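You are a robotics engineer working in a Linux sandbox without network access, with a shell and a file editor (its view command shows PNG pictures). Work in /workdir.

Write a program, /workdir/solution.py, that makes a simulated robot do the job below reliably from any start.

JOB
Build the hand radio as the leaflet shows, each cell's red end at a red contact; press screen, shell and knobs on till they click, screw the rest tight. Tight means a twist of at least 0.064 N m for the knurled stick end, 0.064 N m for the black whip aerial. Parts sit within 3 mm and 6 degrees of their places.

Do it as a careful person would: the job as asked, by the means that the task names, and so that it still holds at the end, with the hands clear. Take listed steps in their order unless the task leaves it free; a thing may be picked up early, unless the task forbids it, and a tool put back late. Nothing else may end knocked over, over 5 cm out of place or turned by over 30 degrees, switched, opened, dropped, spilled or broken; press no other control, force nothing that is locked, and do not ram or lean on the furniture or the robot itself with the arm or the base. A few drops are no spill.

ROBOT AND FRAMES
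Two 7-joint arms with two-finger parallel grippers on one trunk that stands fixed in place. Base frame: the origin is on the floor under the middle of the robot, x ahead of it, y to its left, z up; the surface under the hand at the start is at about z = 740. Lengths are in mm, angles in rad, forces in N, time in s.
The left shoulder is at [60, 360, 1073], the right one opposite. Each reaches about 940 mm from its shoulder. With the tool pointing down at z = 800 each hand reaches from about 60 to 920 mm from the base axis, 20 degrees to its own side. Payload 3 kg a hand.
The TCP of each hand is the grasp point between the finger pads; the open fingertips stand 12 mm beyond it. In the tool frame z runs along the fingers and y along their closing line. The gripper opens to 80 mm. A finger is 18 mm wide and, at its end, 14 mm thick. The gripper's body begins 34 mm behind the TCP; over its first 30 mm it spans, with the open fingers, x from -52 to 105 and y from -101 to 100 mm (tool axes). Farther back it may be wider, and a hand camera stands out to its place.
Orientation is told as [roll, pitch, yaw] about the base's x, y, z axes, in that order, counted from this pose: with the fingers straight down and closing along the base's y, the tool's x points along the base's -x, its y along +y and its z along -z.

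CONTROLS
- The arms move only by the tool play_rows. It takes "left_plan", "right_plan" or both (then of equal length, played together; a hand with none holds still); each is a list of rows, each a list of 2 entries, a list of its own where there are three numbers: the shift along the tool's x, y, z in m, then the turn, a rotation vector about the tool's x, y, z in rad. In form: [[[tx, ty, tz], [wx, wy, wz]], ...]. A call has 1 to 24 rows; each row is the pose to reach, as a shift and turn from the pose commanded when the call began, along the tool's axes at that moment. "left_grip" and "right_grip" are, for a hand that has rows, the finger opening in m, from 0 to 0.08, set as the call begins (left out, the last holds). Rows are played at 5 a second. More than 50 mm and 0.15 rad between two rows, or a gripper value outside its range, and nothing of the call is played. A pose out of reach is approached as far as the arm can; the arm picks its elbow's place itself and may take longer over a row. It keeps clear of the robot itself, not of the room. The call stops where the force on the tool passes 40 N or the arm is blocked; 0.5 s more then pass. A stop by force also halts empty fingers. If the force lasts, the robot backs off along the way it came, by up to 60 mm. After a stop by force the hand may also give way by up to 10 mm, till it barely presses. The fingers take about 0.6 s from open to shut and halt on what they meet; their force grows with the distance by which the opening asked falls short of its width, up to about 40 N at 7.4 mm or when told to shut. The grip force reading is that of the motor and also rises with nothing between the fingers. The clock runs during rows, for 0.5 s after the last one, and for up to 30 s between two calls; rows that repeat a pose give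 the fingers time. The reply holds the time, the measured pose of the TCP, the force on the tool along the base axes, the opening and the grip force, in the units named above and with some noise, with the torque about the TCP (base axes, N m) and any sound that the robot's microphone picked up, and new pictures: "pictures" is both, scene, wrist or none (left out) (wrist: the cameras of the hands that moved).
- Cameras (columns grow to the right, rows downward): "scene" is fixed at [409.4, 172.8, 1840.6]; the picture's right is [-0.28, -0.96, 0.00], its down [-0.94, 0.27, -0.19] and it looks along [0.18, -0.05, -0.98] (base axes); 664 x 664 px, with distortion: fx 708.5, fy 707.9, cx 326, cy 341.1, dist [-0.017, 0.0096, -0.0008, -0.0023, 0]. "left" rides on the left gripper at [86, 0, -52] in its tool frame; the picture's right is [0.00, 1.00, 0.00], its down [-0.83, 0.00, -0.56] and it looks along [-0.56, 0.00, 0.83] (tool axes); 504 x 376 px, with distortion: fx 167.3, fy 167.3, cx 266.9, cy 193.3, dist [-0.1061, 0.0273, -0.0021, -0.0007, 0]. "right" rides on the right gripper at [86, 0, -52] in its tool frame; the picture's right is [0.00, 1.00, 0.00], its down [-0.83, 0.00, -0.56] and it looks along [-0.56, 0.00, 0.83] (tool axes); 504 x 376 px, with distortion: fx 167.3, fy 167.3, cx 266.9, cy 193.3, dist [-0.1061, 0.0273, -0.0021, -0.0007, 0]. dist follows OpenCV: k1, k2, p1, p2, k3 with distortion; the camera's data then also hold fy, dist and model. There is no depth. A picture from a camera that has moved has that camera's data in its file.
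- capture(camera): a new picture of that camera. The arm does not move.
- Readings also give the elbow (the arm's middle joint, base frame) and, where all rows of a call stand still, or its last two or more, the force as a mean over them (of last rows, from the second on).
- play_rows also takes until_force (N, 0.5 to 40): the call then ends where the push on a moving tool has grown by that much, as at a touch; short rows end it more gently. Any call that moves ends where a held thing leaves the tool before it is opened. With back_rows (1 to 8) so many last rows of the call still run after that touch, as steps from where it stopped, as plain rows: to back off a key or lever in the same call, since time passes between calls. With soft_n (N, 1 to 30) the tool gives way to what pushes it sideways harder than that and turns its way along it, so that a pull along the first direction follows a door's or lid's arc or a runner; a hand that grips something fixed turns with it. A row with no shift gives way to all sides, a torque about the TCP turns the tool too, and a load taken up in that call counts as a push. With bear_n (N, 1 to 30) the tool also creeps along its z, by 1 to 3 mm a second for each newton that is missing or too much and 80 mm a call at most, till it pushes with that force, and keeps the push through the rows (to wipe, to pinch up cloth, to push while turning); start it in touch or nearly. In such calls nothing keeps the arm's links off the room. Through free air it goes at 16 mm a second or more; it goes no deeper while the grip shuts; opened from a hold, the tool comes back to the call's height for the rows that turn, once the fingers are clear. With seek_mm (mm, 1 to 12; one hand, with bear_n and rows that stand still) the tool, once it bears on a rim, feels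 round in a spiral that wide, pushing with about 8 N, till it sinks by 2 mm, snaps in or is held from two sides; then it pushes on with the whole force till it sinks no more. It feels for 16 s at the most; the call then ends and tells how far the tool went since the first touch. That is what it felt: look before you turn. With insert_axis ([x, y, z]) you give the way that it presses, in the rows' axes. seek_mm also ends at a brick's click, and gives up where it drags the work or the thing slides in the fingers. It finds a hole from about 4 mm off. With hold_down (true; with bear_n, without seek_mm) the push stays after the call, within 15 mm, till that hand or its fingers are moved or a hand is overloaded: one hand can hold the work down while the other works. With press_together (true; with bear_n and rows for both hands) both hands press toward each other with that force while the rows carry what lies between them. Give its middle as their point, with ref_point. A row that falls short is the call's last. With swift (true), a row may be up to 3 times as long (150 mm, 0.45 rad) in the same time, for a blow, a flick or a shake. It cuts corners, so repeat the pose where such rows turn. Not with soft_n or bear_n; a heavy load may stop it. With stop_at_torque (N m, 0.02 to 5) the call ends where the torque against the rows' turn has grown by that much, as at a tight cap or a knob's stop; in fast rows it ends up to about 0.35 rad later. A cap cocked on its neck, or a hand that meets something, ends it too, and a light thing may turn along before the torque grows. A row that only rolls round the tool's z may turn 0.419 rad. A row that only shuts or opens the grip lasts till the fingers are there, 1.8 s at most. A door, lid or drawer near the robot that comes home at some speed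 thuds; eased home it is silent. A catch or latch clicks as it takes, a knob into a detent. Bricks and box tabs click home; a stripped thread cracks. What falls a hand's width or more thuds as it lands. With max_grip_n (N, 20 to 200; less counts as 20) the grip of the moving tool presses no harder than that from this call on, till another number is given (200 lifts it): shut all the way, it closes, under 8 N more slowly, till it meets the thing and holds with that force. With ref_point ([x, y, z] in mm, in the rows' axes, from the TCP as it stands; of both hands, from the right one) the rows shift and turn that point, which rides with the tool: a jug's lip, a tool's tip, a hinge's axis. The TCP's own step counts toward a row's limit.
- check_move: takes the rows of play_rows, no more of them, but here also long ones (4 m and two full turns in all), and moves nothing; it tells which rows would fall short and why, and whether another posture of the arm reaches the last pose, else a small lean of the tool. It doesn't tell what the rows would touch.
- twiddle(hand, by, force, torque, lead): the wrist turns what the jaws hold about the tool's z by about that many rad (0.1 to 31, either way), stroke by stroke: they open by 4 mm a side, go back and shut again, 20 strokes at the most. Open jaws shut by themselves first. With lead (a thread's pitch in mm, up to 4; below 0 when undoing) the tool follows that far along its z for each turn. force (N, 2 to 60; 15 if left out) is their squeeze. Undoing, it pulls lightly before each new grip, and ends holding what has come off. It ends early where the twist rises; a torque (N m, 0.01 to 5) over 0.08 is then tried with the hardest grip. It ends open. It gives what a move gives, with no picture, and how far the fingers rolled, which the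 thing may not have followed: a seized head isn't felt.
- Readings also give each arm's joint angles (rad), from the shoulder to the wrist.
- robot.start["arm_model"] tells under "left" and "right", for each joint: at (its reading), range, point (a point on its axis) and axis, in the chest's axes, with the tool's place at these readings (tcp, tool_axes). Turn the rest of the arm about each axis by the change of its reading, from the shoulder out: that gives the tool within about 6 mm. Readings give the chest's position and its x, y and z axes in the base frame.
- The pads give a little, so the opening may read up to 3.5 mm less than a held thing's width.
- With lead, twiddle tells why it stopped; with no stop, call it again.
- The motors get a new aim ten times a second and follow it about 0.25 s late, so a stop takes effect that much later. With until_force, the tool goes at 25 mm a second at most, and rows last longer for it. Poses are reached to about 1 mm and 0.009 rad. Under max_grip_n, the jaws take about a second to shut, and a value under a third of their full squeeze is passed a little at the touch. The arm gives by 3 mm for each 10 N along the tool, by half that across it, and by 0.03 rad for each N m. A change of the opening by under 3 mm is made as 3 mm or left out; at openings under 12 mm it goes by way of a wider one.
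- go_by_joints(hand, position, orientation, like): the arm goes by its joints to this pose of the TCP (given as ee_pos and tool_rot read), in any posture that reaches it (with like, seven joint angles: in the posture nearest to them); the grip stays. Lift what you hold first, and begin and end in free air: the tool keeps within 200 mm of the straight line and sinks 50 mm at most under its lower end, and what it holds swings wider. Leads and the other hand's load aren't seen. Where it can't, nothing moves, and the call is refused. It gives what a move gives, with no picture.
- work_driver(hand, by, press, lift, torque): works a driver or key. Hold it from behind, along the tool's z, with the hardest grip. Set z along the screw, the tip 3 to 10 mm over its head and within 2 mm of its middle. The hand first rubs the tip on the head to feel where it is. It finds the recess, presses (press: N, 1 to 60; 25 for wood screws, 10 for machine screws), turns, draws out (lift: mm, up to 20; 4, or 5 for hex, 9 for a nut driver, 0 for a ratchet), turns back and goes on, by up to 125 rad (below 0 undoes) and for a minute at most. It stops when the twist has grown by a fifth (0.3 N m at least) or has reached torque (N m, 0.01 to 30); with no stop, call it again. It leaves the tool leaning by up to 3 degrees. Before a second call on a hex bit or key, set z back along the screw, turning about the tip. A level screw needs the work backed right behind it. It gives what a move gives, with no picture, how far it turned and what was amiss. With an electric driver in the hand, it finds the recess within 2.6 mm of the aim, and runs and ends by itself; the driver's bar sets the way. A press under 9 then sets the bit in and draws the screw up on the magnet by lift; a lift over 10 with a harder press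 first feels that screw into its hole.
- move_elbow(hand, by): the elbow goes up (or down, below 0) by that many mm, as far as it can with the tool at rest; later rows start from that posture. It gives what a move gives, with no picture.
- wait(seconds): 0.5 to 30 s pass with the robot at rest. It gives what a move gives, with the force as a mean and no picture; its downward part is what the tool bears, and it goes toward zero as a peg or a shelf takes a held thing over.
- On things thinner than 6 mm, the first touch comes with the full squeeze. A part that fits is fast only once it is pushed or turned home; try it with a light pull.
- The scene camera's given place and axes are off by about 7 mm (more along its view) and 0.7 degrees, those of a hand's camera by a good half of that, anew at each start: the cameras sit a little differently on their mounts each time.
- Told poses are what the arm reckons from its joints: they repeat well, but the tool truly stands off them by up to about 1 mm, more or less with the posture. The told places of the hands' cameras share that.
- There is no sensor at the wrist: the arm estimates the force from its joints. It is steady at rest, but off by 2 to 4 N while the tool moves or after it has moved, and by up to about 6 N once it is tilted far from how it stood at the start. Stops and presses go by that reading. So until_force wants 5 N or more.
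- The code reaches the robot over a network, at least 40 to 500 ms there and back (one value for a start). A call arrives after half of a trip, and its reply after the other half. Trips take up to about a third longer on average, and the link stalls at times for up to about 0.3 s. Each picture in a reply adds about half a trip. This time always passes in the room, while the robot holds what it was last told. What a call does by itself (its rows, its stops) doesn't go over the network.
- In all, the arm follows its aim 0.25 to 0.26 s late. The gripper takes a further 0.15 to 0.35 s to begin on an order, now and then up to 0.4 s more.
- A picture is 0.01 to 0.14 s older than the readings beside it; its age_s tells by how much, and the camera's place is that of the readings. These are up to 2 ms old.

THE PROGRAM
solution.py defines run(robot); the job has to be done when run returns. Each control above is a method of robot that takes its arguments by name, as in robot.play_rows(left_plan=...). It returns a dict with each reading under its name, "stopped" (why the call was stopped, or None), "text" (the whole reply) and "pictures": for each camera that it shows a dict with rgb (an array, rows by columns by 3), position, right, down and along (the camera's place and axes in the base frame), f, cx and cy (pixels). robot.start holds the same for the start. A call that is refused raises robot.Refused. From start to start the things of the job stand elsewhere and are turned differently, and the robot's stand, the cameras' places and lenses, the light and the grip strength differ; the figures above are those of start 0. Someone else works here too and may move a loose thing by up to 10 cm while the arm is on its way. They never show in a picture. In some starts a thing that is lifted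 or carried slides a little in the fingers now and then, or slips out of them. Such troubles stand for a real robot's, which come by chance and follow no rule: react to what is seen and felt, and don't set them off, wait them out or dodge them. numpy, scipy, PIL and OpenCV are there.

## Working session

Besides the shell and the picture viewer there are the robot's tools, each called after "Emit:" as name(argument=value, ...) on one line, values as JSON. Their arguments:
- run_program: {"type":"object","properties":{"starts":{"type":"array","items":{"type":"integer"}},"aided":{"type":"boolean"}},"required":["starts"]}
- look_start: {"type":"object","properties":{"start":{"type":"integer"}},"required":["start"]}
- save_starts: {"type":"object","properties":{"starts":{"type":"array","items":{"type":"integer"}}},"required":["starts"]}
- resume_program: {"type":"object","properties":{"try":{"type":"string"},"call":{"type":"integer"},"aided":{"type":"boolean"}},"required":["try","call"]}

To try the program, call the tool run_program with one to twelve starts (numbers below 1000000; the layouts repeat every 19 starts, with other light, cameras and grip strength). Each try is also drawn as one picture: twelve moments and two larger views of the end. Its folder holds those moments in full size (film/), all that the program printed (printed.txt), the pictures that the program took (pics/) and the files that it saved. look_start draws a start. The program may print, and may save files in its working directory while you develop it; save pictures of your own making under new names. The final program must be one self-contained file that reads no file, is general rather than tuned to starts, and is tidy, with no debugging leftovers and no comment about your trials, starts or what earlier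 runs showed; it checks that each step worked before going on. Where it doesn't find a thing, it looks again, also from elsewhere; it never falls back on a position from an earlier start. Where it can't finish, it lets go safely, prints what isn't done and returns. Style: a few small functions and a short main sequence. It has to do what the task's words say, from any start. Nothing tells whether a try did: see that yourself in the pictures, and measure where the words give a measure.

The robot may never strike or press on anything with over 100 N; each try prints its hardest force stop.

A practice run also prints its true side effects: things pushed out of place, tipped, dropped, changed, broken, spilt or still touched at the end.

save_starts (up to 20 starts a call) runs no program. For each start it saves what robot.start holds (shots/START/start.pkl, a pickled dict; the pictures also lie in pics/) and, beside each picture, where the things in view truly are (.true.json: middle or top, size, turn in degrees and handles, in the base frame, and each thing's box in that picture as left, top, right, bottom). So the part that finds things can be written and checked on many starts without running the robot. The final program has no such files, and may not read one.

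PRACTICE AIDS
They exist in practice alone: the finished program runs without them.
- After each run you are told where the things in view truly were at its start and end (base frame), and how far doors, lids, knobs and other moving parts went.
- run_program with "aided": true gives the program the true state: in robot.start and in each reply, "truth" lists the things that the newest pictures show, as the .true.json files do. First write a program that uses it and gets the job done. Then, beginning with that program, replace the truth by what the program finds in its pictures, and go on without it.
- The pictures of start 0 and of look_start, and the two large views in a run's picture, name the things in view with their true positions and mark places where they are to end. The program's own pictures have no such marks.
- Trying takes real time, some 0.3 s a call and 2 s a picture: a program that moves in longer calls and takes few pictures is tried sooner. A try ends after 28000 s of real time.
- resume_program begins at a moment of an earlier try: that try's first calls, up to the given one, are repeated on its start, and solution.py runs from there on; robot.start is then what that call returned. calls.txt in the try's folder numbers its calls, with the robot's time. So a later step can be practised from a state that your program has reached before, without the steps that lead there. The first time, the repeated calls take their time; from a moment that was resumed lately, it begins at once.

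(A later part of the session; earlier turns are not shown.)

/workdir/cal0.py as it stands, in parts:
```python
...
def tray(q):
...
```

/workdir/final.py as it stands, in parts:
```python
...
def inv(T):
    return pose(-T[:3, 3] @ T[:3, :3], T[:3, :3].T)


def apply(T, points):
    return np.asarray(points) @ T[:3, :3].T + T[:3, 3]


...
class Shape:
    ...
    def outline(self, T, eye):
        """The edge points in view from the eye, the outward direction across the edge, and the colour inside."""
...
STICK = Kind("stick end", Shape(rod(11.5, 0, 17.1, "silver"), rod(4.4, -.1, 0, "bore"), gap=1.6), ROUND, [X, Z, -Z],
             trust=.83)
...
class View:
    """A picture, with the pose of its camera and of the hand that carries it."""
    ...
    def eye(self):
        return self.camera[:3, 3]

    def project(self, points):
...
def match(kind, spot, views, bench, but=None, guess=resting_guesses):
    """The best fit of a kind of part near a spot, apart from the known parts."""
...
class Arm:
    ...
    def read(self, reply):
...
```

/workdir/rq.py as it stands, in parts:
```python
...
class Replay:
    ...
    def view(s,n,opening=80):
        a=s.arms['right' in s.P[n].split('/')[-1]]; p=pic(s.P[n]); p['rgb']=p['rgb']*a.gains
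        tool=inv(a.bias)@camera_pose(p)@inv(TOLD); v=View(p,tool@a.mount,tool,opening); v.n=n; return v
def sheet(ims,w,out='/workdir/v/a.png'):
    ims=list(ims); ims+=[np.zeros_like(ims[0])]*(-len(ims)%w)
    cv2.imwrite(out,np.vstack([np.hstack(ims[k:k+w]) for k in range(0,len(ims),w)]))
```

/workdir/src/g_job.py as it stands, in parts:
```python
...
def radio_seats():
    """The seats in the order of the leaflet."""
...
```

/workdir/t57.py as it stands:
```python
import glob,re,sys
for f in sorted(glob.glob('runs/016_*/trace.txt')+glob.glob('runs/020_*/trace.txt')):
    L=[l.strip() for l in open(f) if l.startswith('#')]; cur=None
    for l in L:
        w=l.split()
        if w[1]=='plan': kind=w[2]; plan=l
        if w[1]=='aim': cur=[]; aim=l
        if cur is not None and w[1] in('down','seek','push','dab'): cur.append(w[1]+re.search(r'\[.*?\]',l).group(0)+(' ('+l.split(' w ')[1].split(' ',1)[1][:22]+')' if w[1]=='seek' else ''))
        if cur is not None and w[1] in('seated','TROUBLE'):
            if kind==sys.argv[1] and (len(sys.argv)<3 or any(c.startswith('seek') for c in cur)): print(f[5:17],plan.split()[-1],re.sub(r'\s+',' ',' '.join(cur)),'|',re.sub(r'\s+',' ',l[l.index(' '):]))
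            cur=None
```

```bash
cd /workdir && python t57.py screen 2>&1 | cut -c1-220 | tail -30; grep -h -A12 "plan screen" runs/016_start156/trace.txt | cut -c1-260 | head -30; grep -h -B1 -A3 "seek" runs/016_start156/trace.txt | cut -c1-300 | head -40; cat src/g_job.py | sed -n '/^def lower/,/^def screw/p'
```

```text
016_start152 1.53e-07 down[-0.1 -0.06 1.02] push[ 0.3 0.34 -0.28] |  seated screen [ 0.02 -0.48 1.03] 1.45 0.706
016_start153 5.77e-08 down[0.19 0.15 1.56] push[0.29 0.05 0.36] |  seated screen [-0.01 0.12 0.59] 0.774 0.729
016_start154 4.71e-08 down[0.23 0.01 1.3 ] push[0.43 0.31 0.2 ] |  seated screen [-0.15 -0.19 0.55] 0.682 0.651
016_start155 5.37e-08 down[-0.02 -0.49 1.44] push[ 0.28 -0.29 0.04] |  seated screen [-0.26 0.09 0.52] 0.856 0.79
016_start156 1.59e-07 down[-0.01 0.13 6.82] seek[-1.61 0.53 0.52] (it sank and bears agai) push[-0.41 -0.37 0.02] |  seated screen [-0.65 0.67 0.53] 1.25 0.766
016_start157 1.12e-07 down[-0.11 -0.18 1.71] push[0.19 0.02 0.21] |  seated screen [-0.71 -0.09 0.66] 1.08 0.607
016_start158 4.21e-08 down[0.12 0.28 1.38] push[ 0.32 -0.42 -0.02] |  seated screen [-0.1 0.2 0.85] 1.09 0.636
016_start159 6.14e-08 down[0.02 0.1 0.14] push[ 0.52 -0.1 -1.06] |  seated screen [-0.3 0.03 0.43] 0.658 0.688
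016_start161 3.37e-07 down[ 0.37 -0.62 1.9 ] push[ 0.47 -1.02 0.6 ] |  seated screen [0.04 0.18 0.7 ] 1.01 0.765
016_start162 2.41e-07 down[0.49 0.38 1.1 ] push[ 0.39 -0.42 -0.3 ] |  seated screen [-0.13 0.33 0.82] 1.09 0.713
016_start163 1.01e-07 down[-0.44 0.2 1.56] push[ 0.36 -0.2 0.26] |  seated screen [-0.02 0.46 0.91] 1.23 0.773
016_start164 1.61e-07 down[-0.08 0.17 1.26] push[ 0.22 -0.33 0.86] push[ 0.62 -0.63 -0.14] |  seated screen [-0.05 0.42 0.78] 1.11 0.711
020_start160 3.65e-08 down[-0.08 -0.06 1.14] push[ 0.62 0.14 -0.26] |  seated screen [ 0.34 -0.1 0.77] 0.994 0.607
020_start165 1.41e-07 down[-0.07 0.34 1.51] push[0.33 0.34 0.21] |  seated screen [0.08 0.12 0.46] 0.565 0.721
020_start166 6.66e-08 down[0.46 0.17 6.66] seek[-2.24 -0.73 0.66] (it sank and bears agai) push[-1.04 -1.13 0.06] |  seated screen [ 0.14 -0.52 0.2 ] 0.749 0.651
020_start167 0 down[0.08 0.5 0.83] push[ 0.28 0.2 -0.57] |  seated screen [-0.34 0.76 0.78] 1.27 0.69
020_start168 5.58e-08 down[ 0.01 -0.5 1.6 ] push[ 0.61 -0.6 -0. ] |  seated screen [0.13 0.18 0.76] 1.05 0.722
020_start169 8.56e-08 down[0.22 0.14 1.32] push[ 0.32 -0.16 0.32] |  seated screen [-0.09 0.1 0.64] 0.822 0.651
020_start170 7.15e-08 down[ 0.77 -0.25 1.66] push[ 0.77 -0.45 0.16] |  seated screen [-0.68 0.16 0.57] 0.95 0.751
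020_start171 1.76e-07 down[0.21 0.41 1.39] push[0.31 0.41 0.09] |  seated screen [-0.16 -0.46 0.93] 1.27 0.666
020_start172 2.66e-07 down[ 0.02 -0.48 0.92] push[ 0.32 -0.58 0.42] dab[ 0.72 -0.88 -0.28] |  seated screen [0.05 0.11 0.53] 0.867 0.68
020_start176 4.94e-08 down[0.09 0.56 0.96] push[ 0.49 0.26 -0.44] |  seated screen [-0.17 0.02 0.61] 0.788 0.655
020_start186 3.33e-08 down[-0.13 -0.44 1.46] push[ 0.37 -0.34 -0.04] |  seated screen [ 0.18 -0.46 0.56] 0.831 0.632
020_start187 1.19e-07 down[ 0.02 -0.06 1.43] push[ 0.12 -0.06 0.23] |  seated screen [-0.13 0.29 0.7 ] 1.1 0.631
#268 plan screen left 0.886 [ 0.  -2.  25.5] 1.41e-06 1.42e-06 1.59e-07
  269 t689 play_ l 10x[ 45.4  -49.64 -23.34]  -> [675.2 436.7 819.3] F[ 0.7  0.5 -0.6] w34.8  []
  270 t690 play_ l 1x[0. 0. 0.] {'pictures': 'wrist', 'left_grip': 0.0436} -> [674.9 437.1 819.3] F[ 1.4 -0.5 -1.6] w43.8  []
#270 pick screen left stroke 16 drift [-0.01 -0.15  0.02] 0.555
  271 t694 play_ l 2x[-0.15  0.02 44.98] {'until_force': 8} -> [675.1 436.5 774.7] F[-0.7  2.9 -0.4] w43.8  []
#271 at grip [-0.36 -0.03 -0.06] [-2.    0.   -0.96]
  272 t695 play_ l 1x[0. 0. 0.] {'pictures': 'wrist', 'max_grip_n': 45, 'left_grip': 0.0} -> [675.1 436.4 774.6] F[-0.8  2.4 -0.3] w27.0  []
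#272 gripped 27 of 27.6 0.0383 0.457
  273 t697 play_ l 2x[  0.  -0. -45.]  -> [675.4 436.7 819. ] F[-1.3  0.4 -0.6] w27.0  []
  274 t700 play_ l 12x[-374.52   90.46  -10.39]  -> [691.   51.6 830.4] F[-0.9  2.2 -1.2] w27.0  []
  275 t702 play_ l 1x[0. 0. 0.] {'pictures': 'wrist'} -> [691.1  52.  830.1] F[-1.3  2.8 -1. ] w27.0  []
#275 hold 0 sag 0.127 share 0.698 of 0.457
#275 aim [-0.   -0.53  0.05]
#231 down [-0.29 -0.17  5.08] [ 0.2  1.  -1. ] w 17.1 the force on the tool changed by as much as w []
  232 t609 play_ l 1x[0. 0. 0.] {'bear_n': 8, 'seek_mm': 3} -> [656.   49.2 773.3] F[-1.4  1.8  2. ] w17.1 stopped in row 1 (left hand): it sank and bears again, or is held from two sides; the commanded pose is now the measured one ['the left tool went since the first touch: [-0.9, -0.7, 0.1]', 'sto
#232 seek [-1.09 -0.67  0.28] [-1.4  1.8  2. ] w 17.1 it sank and bears again, or is held from two  ['the left tool went since the first touch: [-0.9, -0.7, 0.1]']
  233 t610 go_by l   -> [655.9  49.2 773.3] F[-1.4  1.9  1.9] w17.1  []
  234 t612 play_ l 6x[0. 0. 0.] {'bear_n': 8} -> [656.4  49.1 773.2] F[-4.   3.3  7.6] w17.1  []
#234 push [-0.69 -0.77  0.18] [-4.   3.3  7.6] w 17.1 None []
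--
#278 down [-0.01  0.13  6.82] [1.2 3.  1.1] w 27 the force on the tool changed by as much as w []
  279 t712 play_ l 1x[0. 0. 0.] {'bear_n': 25, 'seek_mm': 3} -> [689.7  51.9 785.6] F[ 0.2 -0.8  1. ] w27.0 stopped in row 1 (left hand): it sank and bears again, or is held from two sides; the commanded pose is now the measured one ['the left tool went since the first touch: [-1.4, 0.4, -0.5]', 'he
#279 HEARD snap
#279 seek [-1.61  0.53  0.52] [ 0.2 -0.8  1. ] w 27 it sank and bears again, or is held from two  ['the left tool went since the first touch: [-1.4, 0.4, -0.5]', 'heard: snap']
  280 t714 go_by l   -> [689.7  51.9 785.7] F[ 0.1 -0.5  0. ] w27.0  []
  281 t716 play_ l 6x[0. 0. 0.] {'bear_n': 25} -> [690.9  51.  785.1] F[-6.7  4.8 24.8] w27.0  []
#281 push [-0.41 -0.37  0.02] [-6.7  4.8 24.8] w 27 None []
def lower(arm, home, step):
    """Lowers the hand till the held part bears on something; gives how far above its home that is."""
    arm.line(pose(Z * (home[2, 3] - 3 - arm.aim[2, 3])) @ arm.aim, step=step, until_force=6)
    state(arm, home, "down")  # DEV
    return arm.tool[2, 3] - home[2, 3]


def thread_cell(arm, home):
    """Lowers a cell between its contacts, trying again along its length where an end meets one."""
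    along = arm.bench.tray[:3, 1]
    for shift in (1.1, -1.1, 2.2, -2.2, 0):
        if lower(arm, home, 1) < 6:
            return
        arm.line(pose(20 * Z) @ home)
        settle(arm, pose(18 * Z + shift * along) @ home)
    raise Trouble("the cell did not pass its contacts")


def insert(arm, seat, home):
    """Lowers the held part into its seat, feeling for the seat if it meets a rim."""
    sunk = home[2, 3] + (5.3 if seat.kind in SCREWED else 2.8)
    if seat.kind is CELL:
        thread_cell(arm, home)
    else:
        lower(arm, home, 2)
    for width in (3, 5):
        if arm.tool[2, 3] > sunk:
            touch = arm.tool[2, 3]
            arm.play([arm.aim], bear_n=seat.push, seek_mm=width)
            state(arm, home, "seek")  # DEV
            arm.relax()
            if seat.kind in SCREWED and arm.tool[2, 3] < touch - 3:
                return
    if arm.tool[2, 3] > sunk:
        raise Trouble(f"the {seat.kind.name} did not go in")


def press(arm, seat, home):
    """Pushes the held part home; gives whether it is fast. A missing click is sought by setting it on a bit aside."""
    arm.play([arm.aim] * 6, bear_n=seat.push)
    state(arm, home, "push")  # DEV
    for x, y in sorted(itertools.product((-1, 1, 0), repeat=2), key=norm):
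        seat.clicked |= arm.clicked
        if seat.clicked or seat.kind not in CLICKED:
            return True
        arm.relax()
        arm.follow([pose(4.5 * Z) @ home, pose(4.5 * Z + 1.8 * unit(x * X + y * Y)) @ home])
        arm.play([arm.aim] * 15, bear_n=30)
        state(arm, home, "dab")  # DEV
    seat.clicked |= arm.clicked
    return seat.clicked


def screw(arm):
```

```bash
cd /workdir && python t57.py stick 2>&1 | cut -c1-260 | tail -44; cat > t75.py <<'EOF'
from rq import *
import g_job
from g_job import *
Q=Replay('027_start235'); b=Q.bench; S=radio_seats()
for n in (821,823,828,831,834,850): v=Q.view(n); print(n,apply(inv(b.tray),v.tool[:3,3]).round(1),(b.tray[:3,:3].T@v.tool[:3,:3]).round(3).T.tolist())
print(Q.arms[1].bias[:3,3], apply(inv(b.tray)@inv(Q.arms[1].bias),[652.6,-2.2,814.6]))
p=match(STICK,Q.view(831).tool[:3,3],[Q.view(821,20),Q.view(823,20)],b); print(p.score,(inv(b.tray)@p.T).round(2))
hold=inv(Q.view(831).tool)@p.T; print(hold.round(2)); hold[1,3]=0
ims=[]; arm=Q.arms[1]
for n in (831,834):
    v=Q.view(n,11); view=View(v.picture, arm.mount, np.eye(4), 11)
    im=cv2.resize((255*(v.picture['rgb'].clip(0,255)/255)**.6).astype(np.uint8)[...,::-1][205:295,225:315],None,fx=7,fy=7,interpolation=cv2.INTER_CUBIC)
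    for q in view.project(STICK.shape.outline(hold,view.eye)[0]): cv2.circle(im,tuple(np.rint((q-[225,205])*7+3).astype(int)),1,(0,255,255),-1)
    ims.append(im)
sheet(ims,2)
EOF
python t75.py
```

```text
016_start154 4.71e-08 down[-0.16 0.06 4.09] push[-0.16 0.16 3.99] |  seated stick end [-0.41 0.02 -0.3 ] 0.68 0.658
016_start154 4.71e-08 down[ 0.63 -0.26 3.71] push[ 0.53 -0.46 3.51] |  seated stick end [0.37 0.39 0.34] 0.782 0.557
016_start155 5.37e-08 down[0.21 0.06 4.13] push[0.21 0.06 4.13] |  seated stick end [ 0.19 -0.06 0.3 ] 0.56 0.69
016_start155 5.37e-08 down[ 0.01 -0.39 3.03] push[ 0.01 -0.19 2.93] |  seated stick end [0.18 0.19 0.42] 0.674 0.6
016_start156 1.59e-07 down[-0.13 0.13 3.82] push[-0.13 0.03 3.82] |  seated stick end [-0.04 0.3 -0.22] 0.423 0.705
016_start156 1.59e-07 down[-0.57 -0.14 3.21] push[-0.57 -0.24 3.21] |  seated stick end [-0.65 0.05 -0.43] 0.913 0.731
016_start157 1.12e-07 down[-0.09 0.08 3.8 ] push[ 0.11 -0.02 3.7 ] |  seated stick end [-0.11 -0.02 0.21] 0.511 0.577
016_start157 1.12e-07 down[ 0.05 -0.05 5.3 ] seek[-2.75 -0.15 5.7 ] (it sank and bears agai) seek[0.65 0.25 4.5 ] (it sank and bears agai) push[ 0.85 -0.15 4.5 ] |  seated stick end [-0.95 0.28 -0.33] 1.19 0.708
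016_start158 4.21e-08 down[-0.22 -0.34 3.69] push[-0.12 -0.34 3.59] |  seated stick end [ 0.1 -0.29 -0.07] 0.582 0.641
016_start158 4.21e-08 down[0.39 0.2 3.8 ] push[-0.01 0.3 3.7 ] |  seated stick end [-0.43 -0.28 0.17] 0.6 0.632
016_start159 6.14e-08 down[ 0.73 -0.33 4.36] push[ 0.83 -0.33 4.26] |  seated stick end [ 0.61 -0.28 0.09] 0.818 0.582
016_start159 6.14e-08 down[-0.24 0.34 3.43] push[-0.14 0.44 3.33] |  seated stick end [-0.41 -0.19 -0.18] 0.554 0.62
016_start161 3.37e-07 down[ 0.17 -0.02 3.82] push[ 0.17 -0.12 3.72] |  seated stick end [-0.37 0.2 0.17] 0.518 0.756
016_start161 3.37e-07 down[ 0.32 -0.54 3.46] push[ 0.32 -0.44 3.36] |  seated stick end [0.34 0.12 0.11] 0.469 0.71
016_start162 2.41e-07 down[-0.27 -0.03 3.94] push[-0.07 -0.23 3.94] |  seated stick end [ 0.06 0.06 -0.15] 0.279 0.727
016_start162 2.41e-07 down[-0.06 -0.3 3.92] push[ 0.04 -0.2 3.82] |  seated stick end [-0.17 -0.18 -0.1 ] 0.346 0.668
016_start163 1.01e-07 down[-0.38 -0.32 3.24] push[-0.08 -0.32 3.14] |  seated stick end [-0.67 0.01 -0.03] 0.779 0.738
016_start163 1.01e-07 down[ 0.54 -0.26 4.18] push[ 0.74 -0.56 3.98] |  seated stick end [ 0.26 0.3 -0.23] 0.622 0.663
016_start164 1.61e-07 down[0.39 0.49 3.29] push[0.49 0.29 3.19] |  seated stick end [ 0.26 -0.16 -0.02] 0.609 0.616
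016_start164 1.61e-07 down[-0.02 -0.34 3.17] push[ 0.08 -0.34 3.07] |  seated stick end [-0.1 0.33 0.12] 0.397 0.691
020_start160 3.65e-08 down[-0.05 0.04 4.37] |  seated stick end [ 0.2 0.11 -0.27] 0.637 0.663
020_start160 3.65e-08 down[ 0.21 -0.04 3.89] |  seated stick end [0.21 0.22 1.06] 1.34 0.487
020_start165 1.41e-07 down[0.27 0.11 3.93] |  seated stick end [-0.15 0.02 -0.38] 0.538 0.731
020_start165 1.41e-07 down[ 0.53 -0.1 4.01] |  seated stick end [-0.03 -0.08 -0.11] 0.251 0.576
020_start166 6.66e-08 down[-0.57 0.41 4.02] |  seated stick end [-0.27 -0.23 -0.04] 0.417 0.584
020_start166 6.66e-08 down[0.4 0.24 4.04] |  seated stick end [-0.21 -0.26 0.19] 0.443 0.692
020_start167 0 down[-0.34 -0.12 3.8 ] |  seated stick end [ 0.17 0.37 -0.12] 0.518 0.701
020_start167 0 down[ 0.13 -0.07 3.22] |  seated stick end [-0.22 -0.22 -0.29] 0.48 0.743
020_start168 5.58e-08 down[0.15 0.31 4.16] |  seated stick end [-0.28 0.04 0.22] 0.496 0.54
020_start168 5.58e-08 down[-0.55 -0.41 3.64] |  seated stick end [-0.23 0.06 0.05] 0.305 0.489
020_start169 8.56e-08 down[ 0.36 -0.2 3.65] |  seated stick end [ 0.25 -0.01 0.12] 0.575 0.592
020_start169 8.56e-08 down[0.38 0.64 4.18] |  seated stick end [-0.4 0.54 -0.4 ] 0.9 0.662
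020_start170 7.15e-08 down[-0.37 -0.22 4.36] |  seated stick end [-0.01 0.03 0.23] 0.453 0.676
020_start170 7.15e-08 down[ 0.15 -0.24 4.07] |  seated stick end [ 0.38 -0.49 0.03] 0.698 0.725
020_start171 1.76e-07 down[ 0.18 -0.21 4.17] |  seated stick end [ 0.16 0.3 -0.06] 0.424 0.771
020_start171 1.76e-07 down[1.01 0.13 3.32] |  seated stick end [-0.08 -0.24 -0.44] 0.536 0.6
020_start172 2.66e-07 down[-0.25 -0.02 3.64] |  seated stick end [0.3 0.02 0.67] 0.978 0.642
020_start172 2.66e-07 down[-0.06 -0.76 3.5 ] |  seated stick end [-0.2 -0.4 0.21] 0.598 0.738
020_start176 4.94e-08 down[ 0.53 -0.34 3.87] |  seated stick end [ 0.27 0.14 -0.48] 0.707 0.607
020_start176 4.94e-08 down[0.71 0.92 8.13] seek[ 0.91 -2.28 2.93] (it sank and bears agai) |  seated stick end [-1.03 0.14 -0.69] 1.33 0.707
020_start186 3.33e-08 down[ 0.4 -0.39 3.54] |  seated stick end [ 0.13 -0.19 -0.07] 0.469 0.615
020_start186 3.33e-08 down[0.3 0.02 3.75] |  seated stick end [-0.29 0.09 0.62] 0.786 0.704
020_start187 1.19e-07 down[0.17 0.1 3.76] |  seated stick end [-0.51 -0.38 0.78] 1.13 0.683
020_start187 1.19e-07 down[ 0.64 -0.17 3.82] |  seated stick end [-0.17 0.66 0.37] 0.835 0.737
821 [-235.3  -88.4   36.7] [[0.867, 0.498, -0.0], [0.498, -0.867, 0.003], [0.001, -0.002, -1.0]]
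823 [-194.5  -64.5   34.9] [[0.828, 0.476, -0.297], [0.498, -0.867, -0.002], [-0.258, -0.146, -0.955]]
828 [-172.7  -46.7   51.5] [[-0.073, -0.997, -0.003], [-0.997, 0.073, 0.003], [-0.002, 0.003, -1.0]]
831 [-171.3  -49.4    5.3] [[-0.073, -0.997, -0.002], [-0.997, 0.073, -0.006], [0.007, 0.001, -1.0]]
834 [ -3.  -47.5 104. ] [[0.002, -1.0, -0.01], [-1.0, -0.002, 0.0], [-0.0, 0.01, -1.0]]
850 [  1.3 -49.8 110.2] [[-0.986, -0.168, -0.009], [-0.168, 0.986, 0.011], [0.007, 0.012, -1.0]]
[-0.27 -0.95  1.25] [  3.39 -51.88  65.91]
0.394863940056263 [[   0.99    0.12   -0.   -170.17]
 [  -0.12    0.99   -0.    -49.96]
 [   0.      0.      1.     -8.85]
 [   0.      0.      0.      1.  ]]
[[ 0.05 -1.   -0.    0.54]
 [-1.   -0.05 -0.01 -1.11]
 [ 0.01  0.   -1.   14.2 ]
 [ 0.    0.    0.    1.  ]]
```

View /workdir/v/a.png

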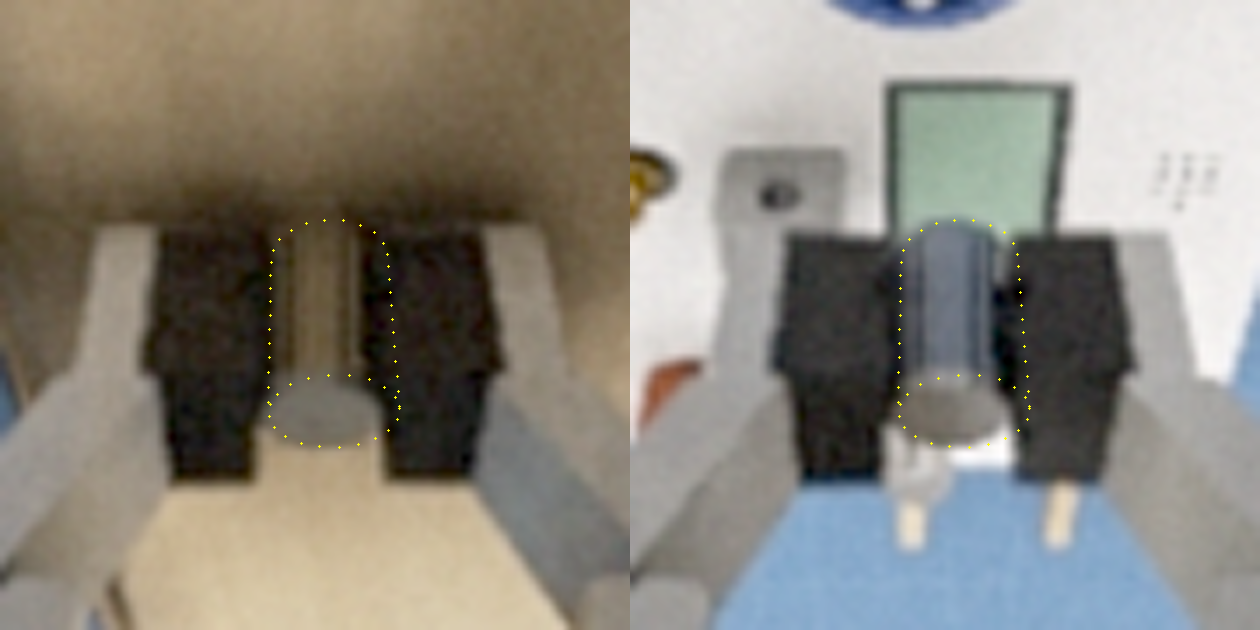

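```bash
cd /workdir && grep -h -B4 -A5 " aim " runs/020_start176/trace.txt | grep -v "hold" | cut -c1-170 | tail -75
```

```text
#350 CHECKPOINT hoverred gimbal wall 1032.0 cpu 68.5
  351 t771 play_ l 1x[ 0.33 -0.62 24.97]  -> [666.1   1.6 801.8] F[-0.2 -0.2 -0.6] w43.2  []
  352 t772 play_ l 1x[-0.25  0.07 -0.05]  -> [665.7   1.7 802.5] F[-1.2 -0.9 -2. ] w43.2  []
  353 t775 play_ l 12x[ 0.    0.07 23.05] {'until_force': 6} -> [665.6   1.6 781.7] F[-0.4 -0.4  1.2] w43.2 stopped in row 12 (left hand): the force on the tool changed b
#353 down [-0.25  0.07 -0.15] [-0.4 -0.4  1.2] w 43.2 the force on the tool changed by as much as w []
--
  374 t824 play_ l 1x[ 5.6   2.69 11.37]  -> [667.9 -98.4 827.8] F[ 0.1  0.  -0.4] w43.2  []
#374 posture left [-0.36  0.15  0.79 -0.03 -0.77  0.09  0.25]
  375 t826 play_ l 1x[0. 0. 0.] {'pictures': 'wrist'} -> [667.1 -99.2 827.4] F[-0.4  0.4  0.2] w43.2  []
#375 aim [-0.03  0.74  0.02]
#375 CHECKPOINT hoverblue gimbal wall 1113.2 cpu 72
  376 t827 play_ l 1x[ 4.3  -0.74 24.61]  -> [667.2 -97.9 802.9] F[ 0.9  0.2 -0.9] w43.2  []
  377 t828 play_ l 1x[-0.13  0.45  0.91]  -> [666.9 -98.7 801.1] F[ 0.4 -0.5 -0.6] w43.2  []
  378 t830 play_ l 12x[ 3.88  0.04 21.79] {'until_force': 6} -> [666.7 -98.6 788. ] F[-0.2 -0.7 -0.9] w43.2 stopped in row 10 (left hand): the force on the tool changed b
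#378 down [-0.21 -0.24  5.97] [-0.2 -0.7 -0.9] w 43.2 the force on the tool changed by as much as w []
--
  412 t918 play_ r 2x[ -0.   0. -45.]  -> [ 668.5 -294.2  831.4] F[-0.3  3.  -1.4] w11.5  []
  413 t921 play_ r 9x[  5.88 244.75 -12.5 ]  -> [661.8 -48.9 843.9] F[ 1.1  1.9 -1.2] w11.5  []
  414 t922 play_ r 1x[0. 0. 0.] {'pictures': 'wrist'} -> [661.8 -49.3 844.1] F[ 1.2  2.  -1. ] w11.5  []
#414 aim [-1.06  1.3  -0.01]
#414 CHECKPOINT hoverupper shell wall 1313.2 cpu 78.6
  415 t923 play_ r 1x[ 1.06  1.3  17.01]  -> [660.5 -48.  826.7] F[ 0.6  3.1 -1.7] w11.5  []
  416 t924 play_ r 1x[-1.47 -0.7  -0.47]  -> [662.4 -48.4 827.7] F[-1.1  3.5 -0.4] w11.5  []
  417 t928 play_ r 16x[-0.06  0.   31.47] {'until_force': 6} -> [662.9 -49.2 800.3] F[ 2.3  3.5 -0.6] w11.5 stopped in row 16 (right hand): the force on the tool changed 
#417 down [ 0.93 -0.51  1.13] [ 2.3  3.5 -0.6] w 11.5 the force on the tool changed by as much as w []
--
  436 t976 play_ l 2x[ -0.   0. -45.]  -> [517.5 -68.9 807.5] F[-0.2 -1.6 -1.3] w19.1  []
  437 t978 play_ l 8x[-183.54  -42.94  -36.29]  -> [689.5   8.5 843.6] F[-1.4 -1.3  0. ] w19.1  []
  438 t979 play_ l 1x[0. 0. 0.] {'pictures': 'wrist'} -> [689.4   8.3 843.7] F[-1.1 -1.2  0.2] w19.1  []
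#438 aim [ 0.09  0.01 -0.13]
#438 CHECKPOINT hoverknob wall 1394.7 cpu 81.5
  439 t980 play_ l 2x[-0.08 -0.04 25.13]  -> [689.5   8.5 819.1] F[-0.3 -0.3  1. ] w19.1  []
  440 t981 play_ l 1x[-1.04 -0.64 -0.15]  -> [690.5   8.2 817.9] F[ 0.1 -0.4  0.1] w19.1  []
  441 t984 play_ l 12x[ 0.    0.07 23.15] {'until_force': 6} -> [691.6   8.2 799.8] F[-0.2 -0.9  1. ] w19.1 stopped in row 12 (left hand): the force on the tool changed b
#441 down [ 0.88 -0.27  0.56] [-0.2 -0.9  1. ] w 19.1 the force on the tool changed by as much as w []
--
  461 t1029 play_ l 2x[  0.   0. -45.]  -> [ 409.3 -273.8  799.2] F[-0.4  0.7 -1.1] w19.1  []
  462 t1032 play_ l 11x[-146.52  294.03  -45.21]  -> [ 691.9 -106.7  844.1] F[-1.5 -1.8  0.2] w19.1  []
  463 t1033 play_ l 1x[0. 0. 0.] {'pictures': 'wrist'} -> [ 691.8 -107.   844.3] F[-1.4 -2.   0.3] w19.1  []
#463 aim [-0.    0.11  0.1 ]
#463 CHECKPOINT hoverknob wall 1492.3 cpu 83.5
  464 t1034 play_ l 1x[ 0.06  0.09 24.9 ]  -> [ 691.9 -107.   819.4] F[-0.8 -0.7  0.3] w19.1  []
  465 t1035 play_ l 1x[ 0.22 -0.09 -0.08]  -> [ 691.9 -106.9  819.5] F[-1.  -1.2  0.4] w19.1  []
  466 t1039 play_ l 12x[ 0.05 -0.   23.08] {'until_force': 6} -> [ 691.7 -107.3  801.2] F[-1.4  0.3  1.2] w19.1 stopped in row 12 (left hand): the force on the tool chang
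#466 down [ 0.04 -0.33  1.71] [-1.4  0.3  1.2] w 19.1 the force on the tool changed by as much as w []
--
  508 t1139 play_ l 2x[ -0.   0. -45.]  -> [480.9  -2.1 799.8] F[ 0.2 -0.9 -0.5] w11.2  []
  509 t1142 play_ l 8x[ 118.88 -119.91  -53.03]  -> [649.4   1.3 852.5] F[-0.8  0.  -0.5] w11.2  []
  510 t1143 play_ l 1x[0. 0. 0.] {'pictures': 'wrist'} -> [649.4   1.2 852.8] F[-1.  -0.1 -0.3] w11.2  []
#510 aim [ 0.64 -0.05  0.04]
#510 CHECKPOINT hoverstick end wall 1678.6 cpu 91.3
  511 t1144 play_ l 1x[ 0.58 -0.27 24.96]  -> [650.6   0.8 827.7] F[-0.9 -0.3  0.8] w11.2  []
  512 t1145 play_ l 1x[-0.26  0.21  0.07]  -> [650.5   1.  827.4] F[-0.9 -0.1  0.4] w11.2  []
  513 t1148 play_ l 12x[-0.05 -0.   22.93] {'until_force': 6} -> [650.8   0.4 811.5] F[-0.3 -0.4 -0.2] w11.2 stopped in row 12 (left hand): the force on the tool changed 
#513 down [ 0.53 -0.34  3.87] [-0.3 -0.4 -0.2] w 11.2 the force on the tool changed by as much as w []
--
  578 t1446 play_ l 2x[  0.   0. -45.]  -> [480.8  -3.1 799.5] F[-0.3 -1.  -1.7] w10.8  []
  579 t1448 play_ l 8x[191.45  32.05 -53.68]  -> [649.5 -99.3 853. ] F[-1.   0.9 -0.3] w10.8  []
  580 t1449 play_ l 1x[0. 0. 0.] {'pictures': 'wrist'} -> [649.5 -99.1 853.3] F[-0.7  0.5 -0.5] w10.8  []
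#580 aim [ 0.29 -0.07  0.2 ]
#580 CHECKPOINT hoverstick end wall 2287.9 cpu 101.9
  581 t1450 play_ l 1x[ 0.29 -0.08 24.81]  -> [649.6 -99.9 829.2] F[ 0.  -1.1 -0.2] w10.8  []
  582 t1451 play_ l 1x[-0.23 -0.77  0.74]  -> [650.1 -97.7 827.5] F[ 0.2 -1.5  0.6] w10.8  []
  583 t1454 play_ l 12x[ 0.04 -0.07 22.26] {'until_force': 6} -> [650.5 -98.2 816.6] F[-0.1  0.6  1.8] w10.8 stopped in row 9 (left hand): the force on the tool changed b
#583 down [0.71 0.92 8.13] [-0.1  0.6  1.8] w 10.8 the force on the tool changed by as much as w []
--
  608 t1694 play_ r 2x[  0.22  -0.   -45.  ]  -> [ 754.1 -210.5  848.3] F[ 0.4  1.7 -2.5] w12.2  []
  609 t1696 play_ r 7x[-30.07 169.24 -38.4 ]  -> [694.  -49.3 887.3] F[-1.6  1.3  1.3] w12.2  []
  610 t1697 play_ r 1x[0. 0. 0.] {'pictures': 'wrist'} -> [694.1 -49.1 887. ] F[-1.7  0.6  0.8] w12.2  []
#610 aim [-0.12 -0.65  0.05]
#610 CHECKPOINT hoveraerial wall 2790.2 cpu 105.3
  611 t1698 play_ r 1x[ 0.43 -0.5  24.95]  -> [694.4 -50.1 862.4] F[ 2.2  2.9 -0.7] w12.2  []
  612 t1699 play_ r 1x[ 0.45 -0.67  1.56]  -> [694.2 -50.5 860.5] F[3.  3.7 0.2] w12.2  []
  613 t1701 play_ r 11x[ 0.04 -0.04 21.44] {'until_force': 6} -> [694.1 -50.5 847.4] F[-2.3  1.6 -3.2] w12.2 stopped in row 9 (right hand): the force on the tool changed 
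#613 down [-0.25  0.41  6.56] [-2.3  1.6 -3.2] w 12.2 the force on the tool changed by as much as w []
```

```bash
cd /workdir && cat > t76.py <<'EOF'
import glob,re,numpy as np
def vec(s): return np.array([float(x) for x in s.split()])
R=[]
for f in sorted(glob.glob('runs/016_*/trace.txt')+glob.glob('runs/020_*/trace.txt')):
    L=open(f).read().split('\n'); P=[]
    for l in L:
        m=re.search(r'-> \[(.*?)\]',l)
        if m: P.append((vec(m.group(1)),l))
        if l.startswith('#') and l.split()[1]=='down' and 'until_force' in P[-1][1] and 'pictures' in P[-4][1]:
            E=vec(re.search(r'\[(.*?)\]',l).group(1)); g=P[-1][0]-E
            R.append(np.r_[(P[-3][0]-g)[:2],(P[-2][0]-g)[:2],E[:2],(P[-4][0]-g)[:2],P[-1][1].split()[3]=='r'])
R=np.array(R); print(len(R))
e1,e2,e3,e0=R[:,:2],R[:,2:4],R[:,4:6],R[:,6:8]
n=lambda e:np.hypot(*e.T)
for name,e in (('e1',e1),('e2',e2),('e3',e3),('e3+e1 (no correction)',e3+e1),('half',e3+.5*e1)): print(name,np.percentile(n(e),[50,75,90,97,100]).round(2))
print('slope e3 on e1',np.sum(e3*e1)/np.sum(e1*e1),' e2 on e1',np.sum(e2*e1)/np.sum(e1*e1))
big=n(e1)>1.1
print('big',big.sum(),np.sum((e3*e1)[big])/np.sum((e1*e1)[big]))
for r in R[np.argsort(-n(e1))[:22]]: print(r.round(1))
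A=np.c_[e1.ravel(),e2.ravel()]; c=np.linalg.lstsq(A,(e3+e1).ravel(),rcond=None)[0]; print(c)
EOF
python t76.py
```

```text
382
e1 [0.55 1.01 1.91 2.62 3.35]
e2 [0.45 0.74 0.96 1.13 1.96]
e3 [0.46 0.63 0.87 1.1  2.44]
e3+e1 (no correction) [0.6  1.15 1.91 2.65 4.25]
half [0.48 0.75 1.11 1.48 3.35]
slope e3 on e1 -0.09939787518045146  e2 on e1 -0.12551041921793551
big 92 -0.037529952926828765
[ 3.3 -0.7 -0.4  0.1  0.3  0.6  2.7  0.4  1. ]
[-2.8 -1.6  0.2  0.3  0.3  0.1 -2.6 -1.3  0. ]
[-2.6 -1.6  0.   0.4 -0.1  0.1 -2.9 -1.7  0. ]
[-1.6  2.6 -0.2 -0.5  0.2 -0.9 -2.7  2.7  1. ]
[ 1.  -2.9  0.1  0.   0.6 -0.2  0.4 -3.1  1. ]
[ 0.4 -2.8  0.8 -0.   0.6  0.5 -0.2 -2.8  1. ]
[ 2.8  0.1 -0.7 -0.2 -0.3 -0.2  1.9  0.6  0. ]
[ 1.4 -2.3  0.4 -0.   1.   0.3  1.7 -2.2  1. ]
[ 2.2 -1.5 -0.1 -0.4  0.3  0.1  1.8 -0.6  1. ]
[2.1 1.6 0.1 0.6 0.2 0.5 2.  2.8 0. ]
[-2.4 -1.   0.2  0.   0.2 -0.  -2.5 -0.9  0. ]
[-1.7 -2.   0.1 -0.6  0.6  0.2 -1.3 -1.9  0. ]
[-2.  -1.7  0.6  0.4  0.6 -0.  -1.9 -2.1  0. ]
[-2.4 -0.9 -0.3 -0.1  0.8 -0.1 -2.5 -0.8  0. ]
[ 2.6 -0.3 -0.  -0.4  0.3 -0.1  2.3  0.4  0. ]
[-2.1  1.5  0.8  0.1  0.6  0.2 -2.   1.5  1. ]
[ 2.5  0.3  0.4 -0.8  0.1 -0.1  1.   0.5  1. ]
[-2.1 -1.4 -0.  -0.5  0.3 -0.7 -3.2 -1.2  0. ]
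[-1.1 -2.2 -0.  -0.1  0.2 -0.  -2.1 -2.2  0. ]
[-2.4 -0.6  0.7  0.2  1.   0.1 -2.  -1.2  1. ]
[-0.9 -2.2  0.5  0.   0.6 -0.3 -0.3 -3.1  0. ]
[-0.4  2.3 -0.1 -0.5  0.3 -0.2 -0.8  2.2  1. ]
[0.94886013 0.38449404]
```

```bash
cd /workdir && grep -h -B3 -A4 "twidd" runs/020_start176/trace.txt runs/020_start187/trace.txt | grep -v CHECK | cut -c1-330 | head -70
```

```text
#513 down [ 0.53 -0.34  3.87] [-0.3 -0.4 -0.2] w 11.2 the force on the tool changed by as much as w []
  514 t1149 play_ l 3x[0. 0. 0.] {'bear_n': 5} -> [650.5   0.3 811.4] F[-1.5  0.8  5.3] w11.2  []
  515 t1150 go_by l   -> [650.5   0.4 811.5] F[-0.4 -0.4 -0.2] w11.2  []
  516 t1209 twidd l  {'by': 20, 'lead': 0.7, 'torque': 0.09} -> [649.9   0.5 812.1] F[ 0.2 -0.2  0.2] w19.4  ['fingers rolled: 16.232', 'strokes: 6']
#516 twiddle [-0.6  0.2  0.7] [ 0.2 -0.2  0.2] w 19.4 None ['fingers rolled: 16.232', 'strokes: 6']
  517 t1269 twidd l  {'by': 20, 'lead': 0.7, 'torque': 0.09} -> [649.6   0.9 811.4] F[ 0.1 -1.1  0.1] w19.4  ['fingers rolled: 15.882', 'strokes: 6']
#517 twiddle [-0.9  0.6  0. ] [ 0.1 -1.1  0.1] w 19.4 None ['fingers rolled: 15.882', 'strokes: 6']
  518 t1323 twidd l  {'by': 20, 'lead': 0.7, 'torque': 0.09} -> [649.7   0.9 811.3] F[-0.6 -0.2 -0.8] w19.8 the twist at the wrist rose to the torque asked for ['fingers rolled: 7.522', 'strokes: 6', 'stopped: the twist at the wrist rose to the torque asked for']
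#518 twiddle [-0.8  0.6 -0.1] [-0.6 -0.2 -0.8] w 19.8 the twist at the wrist rose to the torque ask ['fingers rolled: 7.522', 'strokes: 6']
  519 t1324 go_by l   -> [649.7   0.9 811.3] F[-0.5 -0.3 -0.9] w19.8  []
  520 t1325 play_ l 1x[0. 0. 0.] {'left_grip': 0.0172} -> [649.7   0.9 811.3] F[-0.7 -0.3 -0.9] w16.9  []
  521 t1326 go_by l   -> [649.7   0.9 811.3] F[-0.5 -0.1 -0.9] w16.9  []
  522 t1327 play_ l 2x[  0.    0.4 -45. ]  -> [649.2   1.  857.1] F[ 0.3 -1.1 -1.9] w16.9  []
--
  585 t1469 go_by l   -> [ 650.7 -101.5  811.4] F[ 0.3  0.8 -0.8] w10.8  []
  586 t1470 play_ l 3x[0. 0. 0.] {'bear_n': 5} -> [ 651.  -101.2  811.1] F[-1.6  2.9  5.8] w10.8  []
  587 t1471 go_by l   -> [ 651.  -101.3  811.3] F[ 0.5  0.3 -0.8] w10.8  []
  588 t1530 twidd l  {'by': 20, 'lead': 0.7, 'torque': 0.09} -> [650.3 -99.2 811. ] F[-0.2 -1.3  0.3] w19.1  ['fingers rolled: 16.232', 'strokes: 6']
#588 twiddle [-0.7  2.  -0.1] [-0.2 -1.3  0.3] w 19.1 None ['fingers rolled: 16.232', 'strokes: 6']
  589 t1590 twidd l  {'by': 20, 'lead': 0.7, 'torque': 0.09} -> [648.5 -99.7 811.9] F[ 0.3 -1.3 -1.1] w19.1  ['fingers rolled: 15.882', 'strokes: 6']
#589 twiddle [-2.5  1.5  0.8] [ 0.3 -1.3 -1.1] w 19.1 None ['fingers rolled: 15.882', 'strokes: 6']
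  590 t1657 twidd l  {'by': 20, 'lead': 0.7, 'torque': 0.09} -> [648.4 -99.9 812.9] F[ 0.4 -1.3 -0.1] w19.1 the twist at the wrist rose to the torque asked for ['fingers rolled: 9.338', 'strokes: 8', 'stopped: the twist at the wrist rose to the torque asked for']
#590 twiddle [-2.6  1.3  1.8] [ 0.4 -1.3 -0.1] w 19.1 the twist at the wrist rose to the torque ask ['fingers rolled: 9.338', 'strokes: 8']
  591 t1658 go_by l   -> [648.4 -99.9 812.9] F[ 0.2 -1.3  0.1] w19.1  []
  592 t1659 play_ l 1x[0. 0. 0.] {'left_grip': 0.0168} -> [648.4 -99.9 812.9] F[ 0.3 -1.4  0.1] w16.2  []
  593 t1660 go_by l   -> [648.4 -99.9 812.9] F[ 0.3 -1.2  0.2] w16.2  []
  594 t1661 play_ l 2x[ -0.22   0.63 -45.  ]  -> [648.3 -99.9 858. ] F[ 1.3 -0.2 -0.7] w16.2  []
--
  615 t1720 go_by r   -> [696.3 -50.3 843.2] F[0.8 1.7 0.8] w12.2  []
  616 t1721 play_ r 3x[0. 0. 0.] {'bear_n': 5} -> [696.5 -50.2 842.9] F[-0.4  1.   5.6] w12.2  []
  617 t1722 go_by r   -> [696.4 -50.1 843.1] F[0.9 1.8 0.8] w12.2  []
  618 t1783 twidd r  {'by': 20, 'lead': 0.7, 'torque': 0.09} -> [694.3 -51.5 843.2] F[ 2.4  1.2 -0.1] w21.2  ['fingers rolled: 17.802', 'strokes: 7']
#618 twiddle [-2.2 -1.3  0.3] [ 2.4  1.2 -0.1] w 21.2 None ['fingers rolled: 17.802', 'strokes: 7']
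  619 t1828 twidd r  {'by': 20, 'lead': 0.7, 'torque': 0.09} -> [695.  -50.9 844.2] F[ 0.3  3.6 -0.5] w21.2 the twist at the wrist rose to the torque asked for ['fingers rolled: 6.807', 'strokes: 5', 'stopped: the twist at the wrist rose to the torque asked for']
#619 twiddle [-1.5 -0.7  1.3] [ 0.3  3.6 -0.5] w 21.2 the twist at the wrist rose to the torque ask ['fingers rolled: 6.807', 'strokes: 5']
  620 t1828 go_by r   -> [695.  -50.9 844.2] F[ 0.3  3.6 -0.6] w21.2  []
  621 t1830 play_ r 1x[0. 0. 0.] {'right_grip': 0.0182} -> [695.  -50.9 844.2] F[ 0.4  3.5 -0.5] w18.4  []
  622 t1831 go_by r   -> [695.  -50.9 844.2] F[ 0.4  3.5 -0.6] w18.4  []
  623 t1832 play_ r 2x[ -0.31  -0.31 -45.  ]  -> [694.4 -50.7 889.3] F[-1.1  2.1 -0.2] w18.4  []
--
#511 down [0.17 0.1  3.76] [-2.9  0.9  3.5] w 11.2 the force on the tool changed by as much as w []
  512 t1284 play_ r 3x[0. 0. 0.] {'bear_n': 5} -> [700.5  50.4 811.8] F[-2.8  1.1  4.8] w11.2  []
  513 t1285 go_by r   -> [700.5  50.4 811.8] F[-2.8  0.9  3.5] w11.2  []
  514 t1348 twidd r  {'by': 20, 'lead': 0.7, 'torque': 0.09} -> [700.6  50.2 810.2] F[-2.9 -1.  -0.1] w19.5  ['fingers rolled: 20.001', 'strokes: 7']
#514 twiddle [ 0.1 -0.2 -1.6] [-2.9 -1.  -0.1] w 19.5 None ['fingers rolled: 20.001', 'strokes: 7']
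  515 t1410 twidd r  {'by': 20, 'lead': 0.7, 'torque': 0.09} -> [699.1  49.9 810.8] F[-2.2 -1.8  0.2] w19.1  ['fingers rolled: 16.406', 'strokes: 6']
#515 twiddle [-1.4 -0.5 -1. ] [-2.2 -1.8  0.2] w 19.1 None ['fingers rolled: 16.406', 'strokes: 6']
  516 t1454 twidd r  {'by': 20, 'lead': 0.7, 'torque': 0.09} -> [700.   48.8 810.7] F[-3.5 -0.6 -0.6] w19.1 the twist at the wrist rose to the torque asked for ['fingers rolled: 3.211', 'strokes: 5', 'stopped: the twist at the wrist rose to the torque asked for']
#516 twiddle [-0.5 -1.6 -1.1] [-3.5 -0.6 -0.6] w 19.1 the twist at the wrist rose to the torque ask ['fingers rolled: 3.211', 'strokes: 5']
  517 t1455 go_by r   -> [700.   48.8 810.7] F[-3.4 -0.5 -0.8] w19.1  []
  518 t1457 play_ r 1x[0. 0. 0.] {'right_grip': 0.0172} -> [700.   48.8 810.7] F[-3.4 -0.6 -0.6] w16.2  []
  519 t1458 go_by r   -> [700.   48.8 810.7] F[-3.5 -0.7 -0.5] w16.2  []
  520 t1460 play_ r 2x[ -0.72  -0.63 -44.99]  -> [699.9  48.7 855.9] F[-2.9 -1.8 -1.7] w16.2  []
--
#565 down [ 0.64 -0.17  3.82] [-4.3 -2.3  1.7] w 11.2 the force on the tool changed by as much as w []
  566 t1571 play_ r 3x[0. 0. 0.] {'bear_n': 5} -> [701.5 -49.3 811.8] F[-5.3 -2.8  4.9] w11.2  []
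  567 t1573 go_by r   -> [701.5 -49.3 811.9] F[-4.3 -2.2  1.6] w11.2  []
  568 t1635 twidd r  {'by': 20, 'lead': 0.7, 'torque': 0.09} -> [700.8 -49.1 810.2] F[-1.7 -0.4 -0.5] w19.5  ['fingers rolled: 19.373', 'strokes: 7']
#568 twiddle [-0.7  0.2 -1.6] [-1.7 -0.4 -0.5] w 19.5 None ['fingers rolled: 19.373', 'strokes: 7']
  569 t1697 twidd r  {'by': 20, 'lead': 0.7, 'torque': 0.09} -> [700.3 -49.9 809.5] F[-2.1 -1.1  0.9] w19.1  ['fingers rolled: 15.708', 'strokes: 6']
#569 twiddle [-1.2 -0.6 -2.3] [-2.1 -1.1  0.9] w 19.1 None ['fingers rolled: 15.708', 'strokes: 6']
  570 t1722 twidd r  {'by': 20, 'lead': 0.7, 'torque': 0.09} -> [700.1 -50.3 809.9] F[-4.  -1.3 -0.4] w19.5 the twist at the wrist rose to the torque asked for ['fingers rolled: 2.67', 'strokes: 3', 'stopped: the twist at the wrist rose to the torque asked for']
#570 twiddle [-1.4 -1.  -1.9] [-4.  -1.3 -0.4] w 19.5 the twist at the wrist rose to the torque ask ['fingers rolled: 2.67', 'strokes: 3']
  571 t1724 go_by r   -> [700.  -50.3 809.9] F[-4.1 -1.3 -0.3] w19.5  []
  572 t1725 play_ r 1x[0. 0. 0.] {'right_grip': 0.0172} -> [700.  -50.3 809.8] F[-4.2 -1.7 -0.5] w16.5  []
  573 t1727 go_by r   -> [700.  -50.3 809.8] F[-3.9 -1.6 -0.3] w16.5  []
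  574 t1728 play_ r 2x[  0.54   0.45 -44.99]  -> [699.7 -50.6 854.4] F[-1.7 -2.6 -2. ] w16.5  []
--
#592 down [-0.06  0.3   2.82] [-1.6 -1.   1.3] w 12.2 the force on the tool changed by as much as w []
  593 t1773 play_ r 3x[0. 0. 0.] {'bear_n': 5} -> [745.6   0.6 844.4] F[-3.  -2.   5.4] w12.2  []
```

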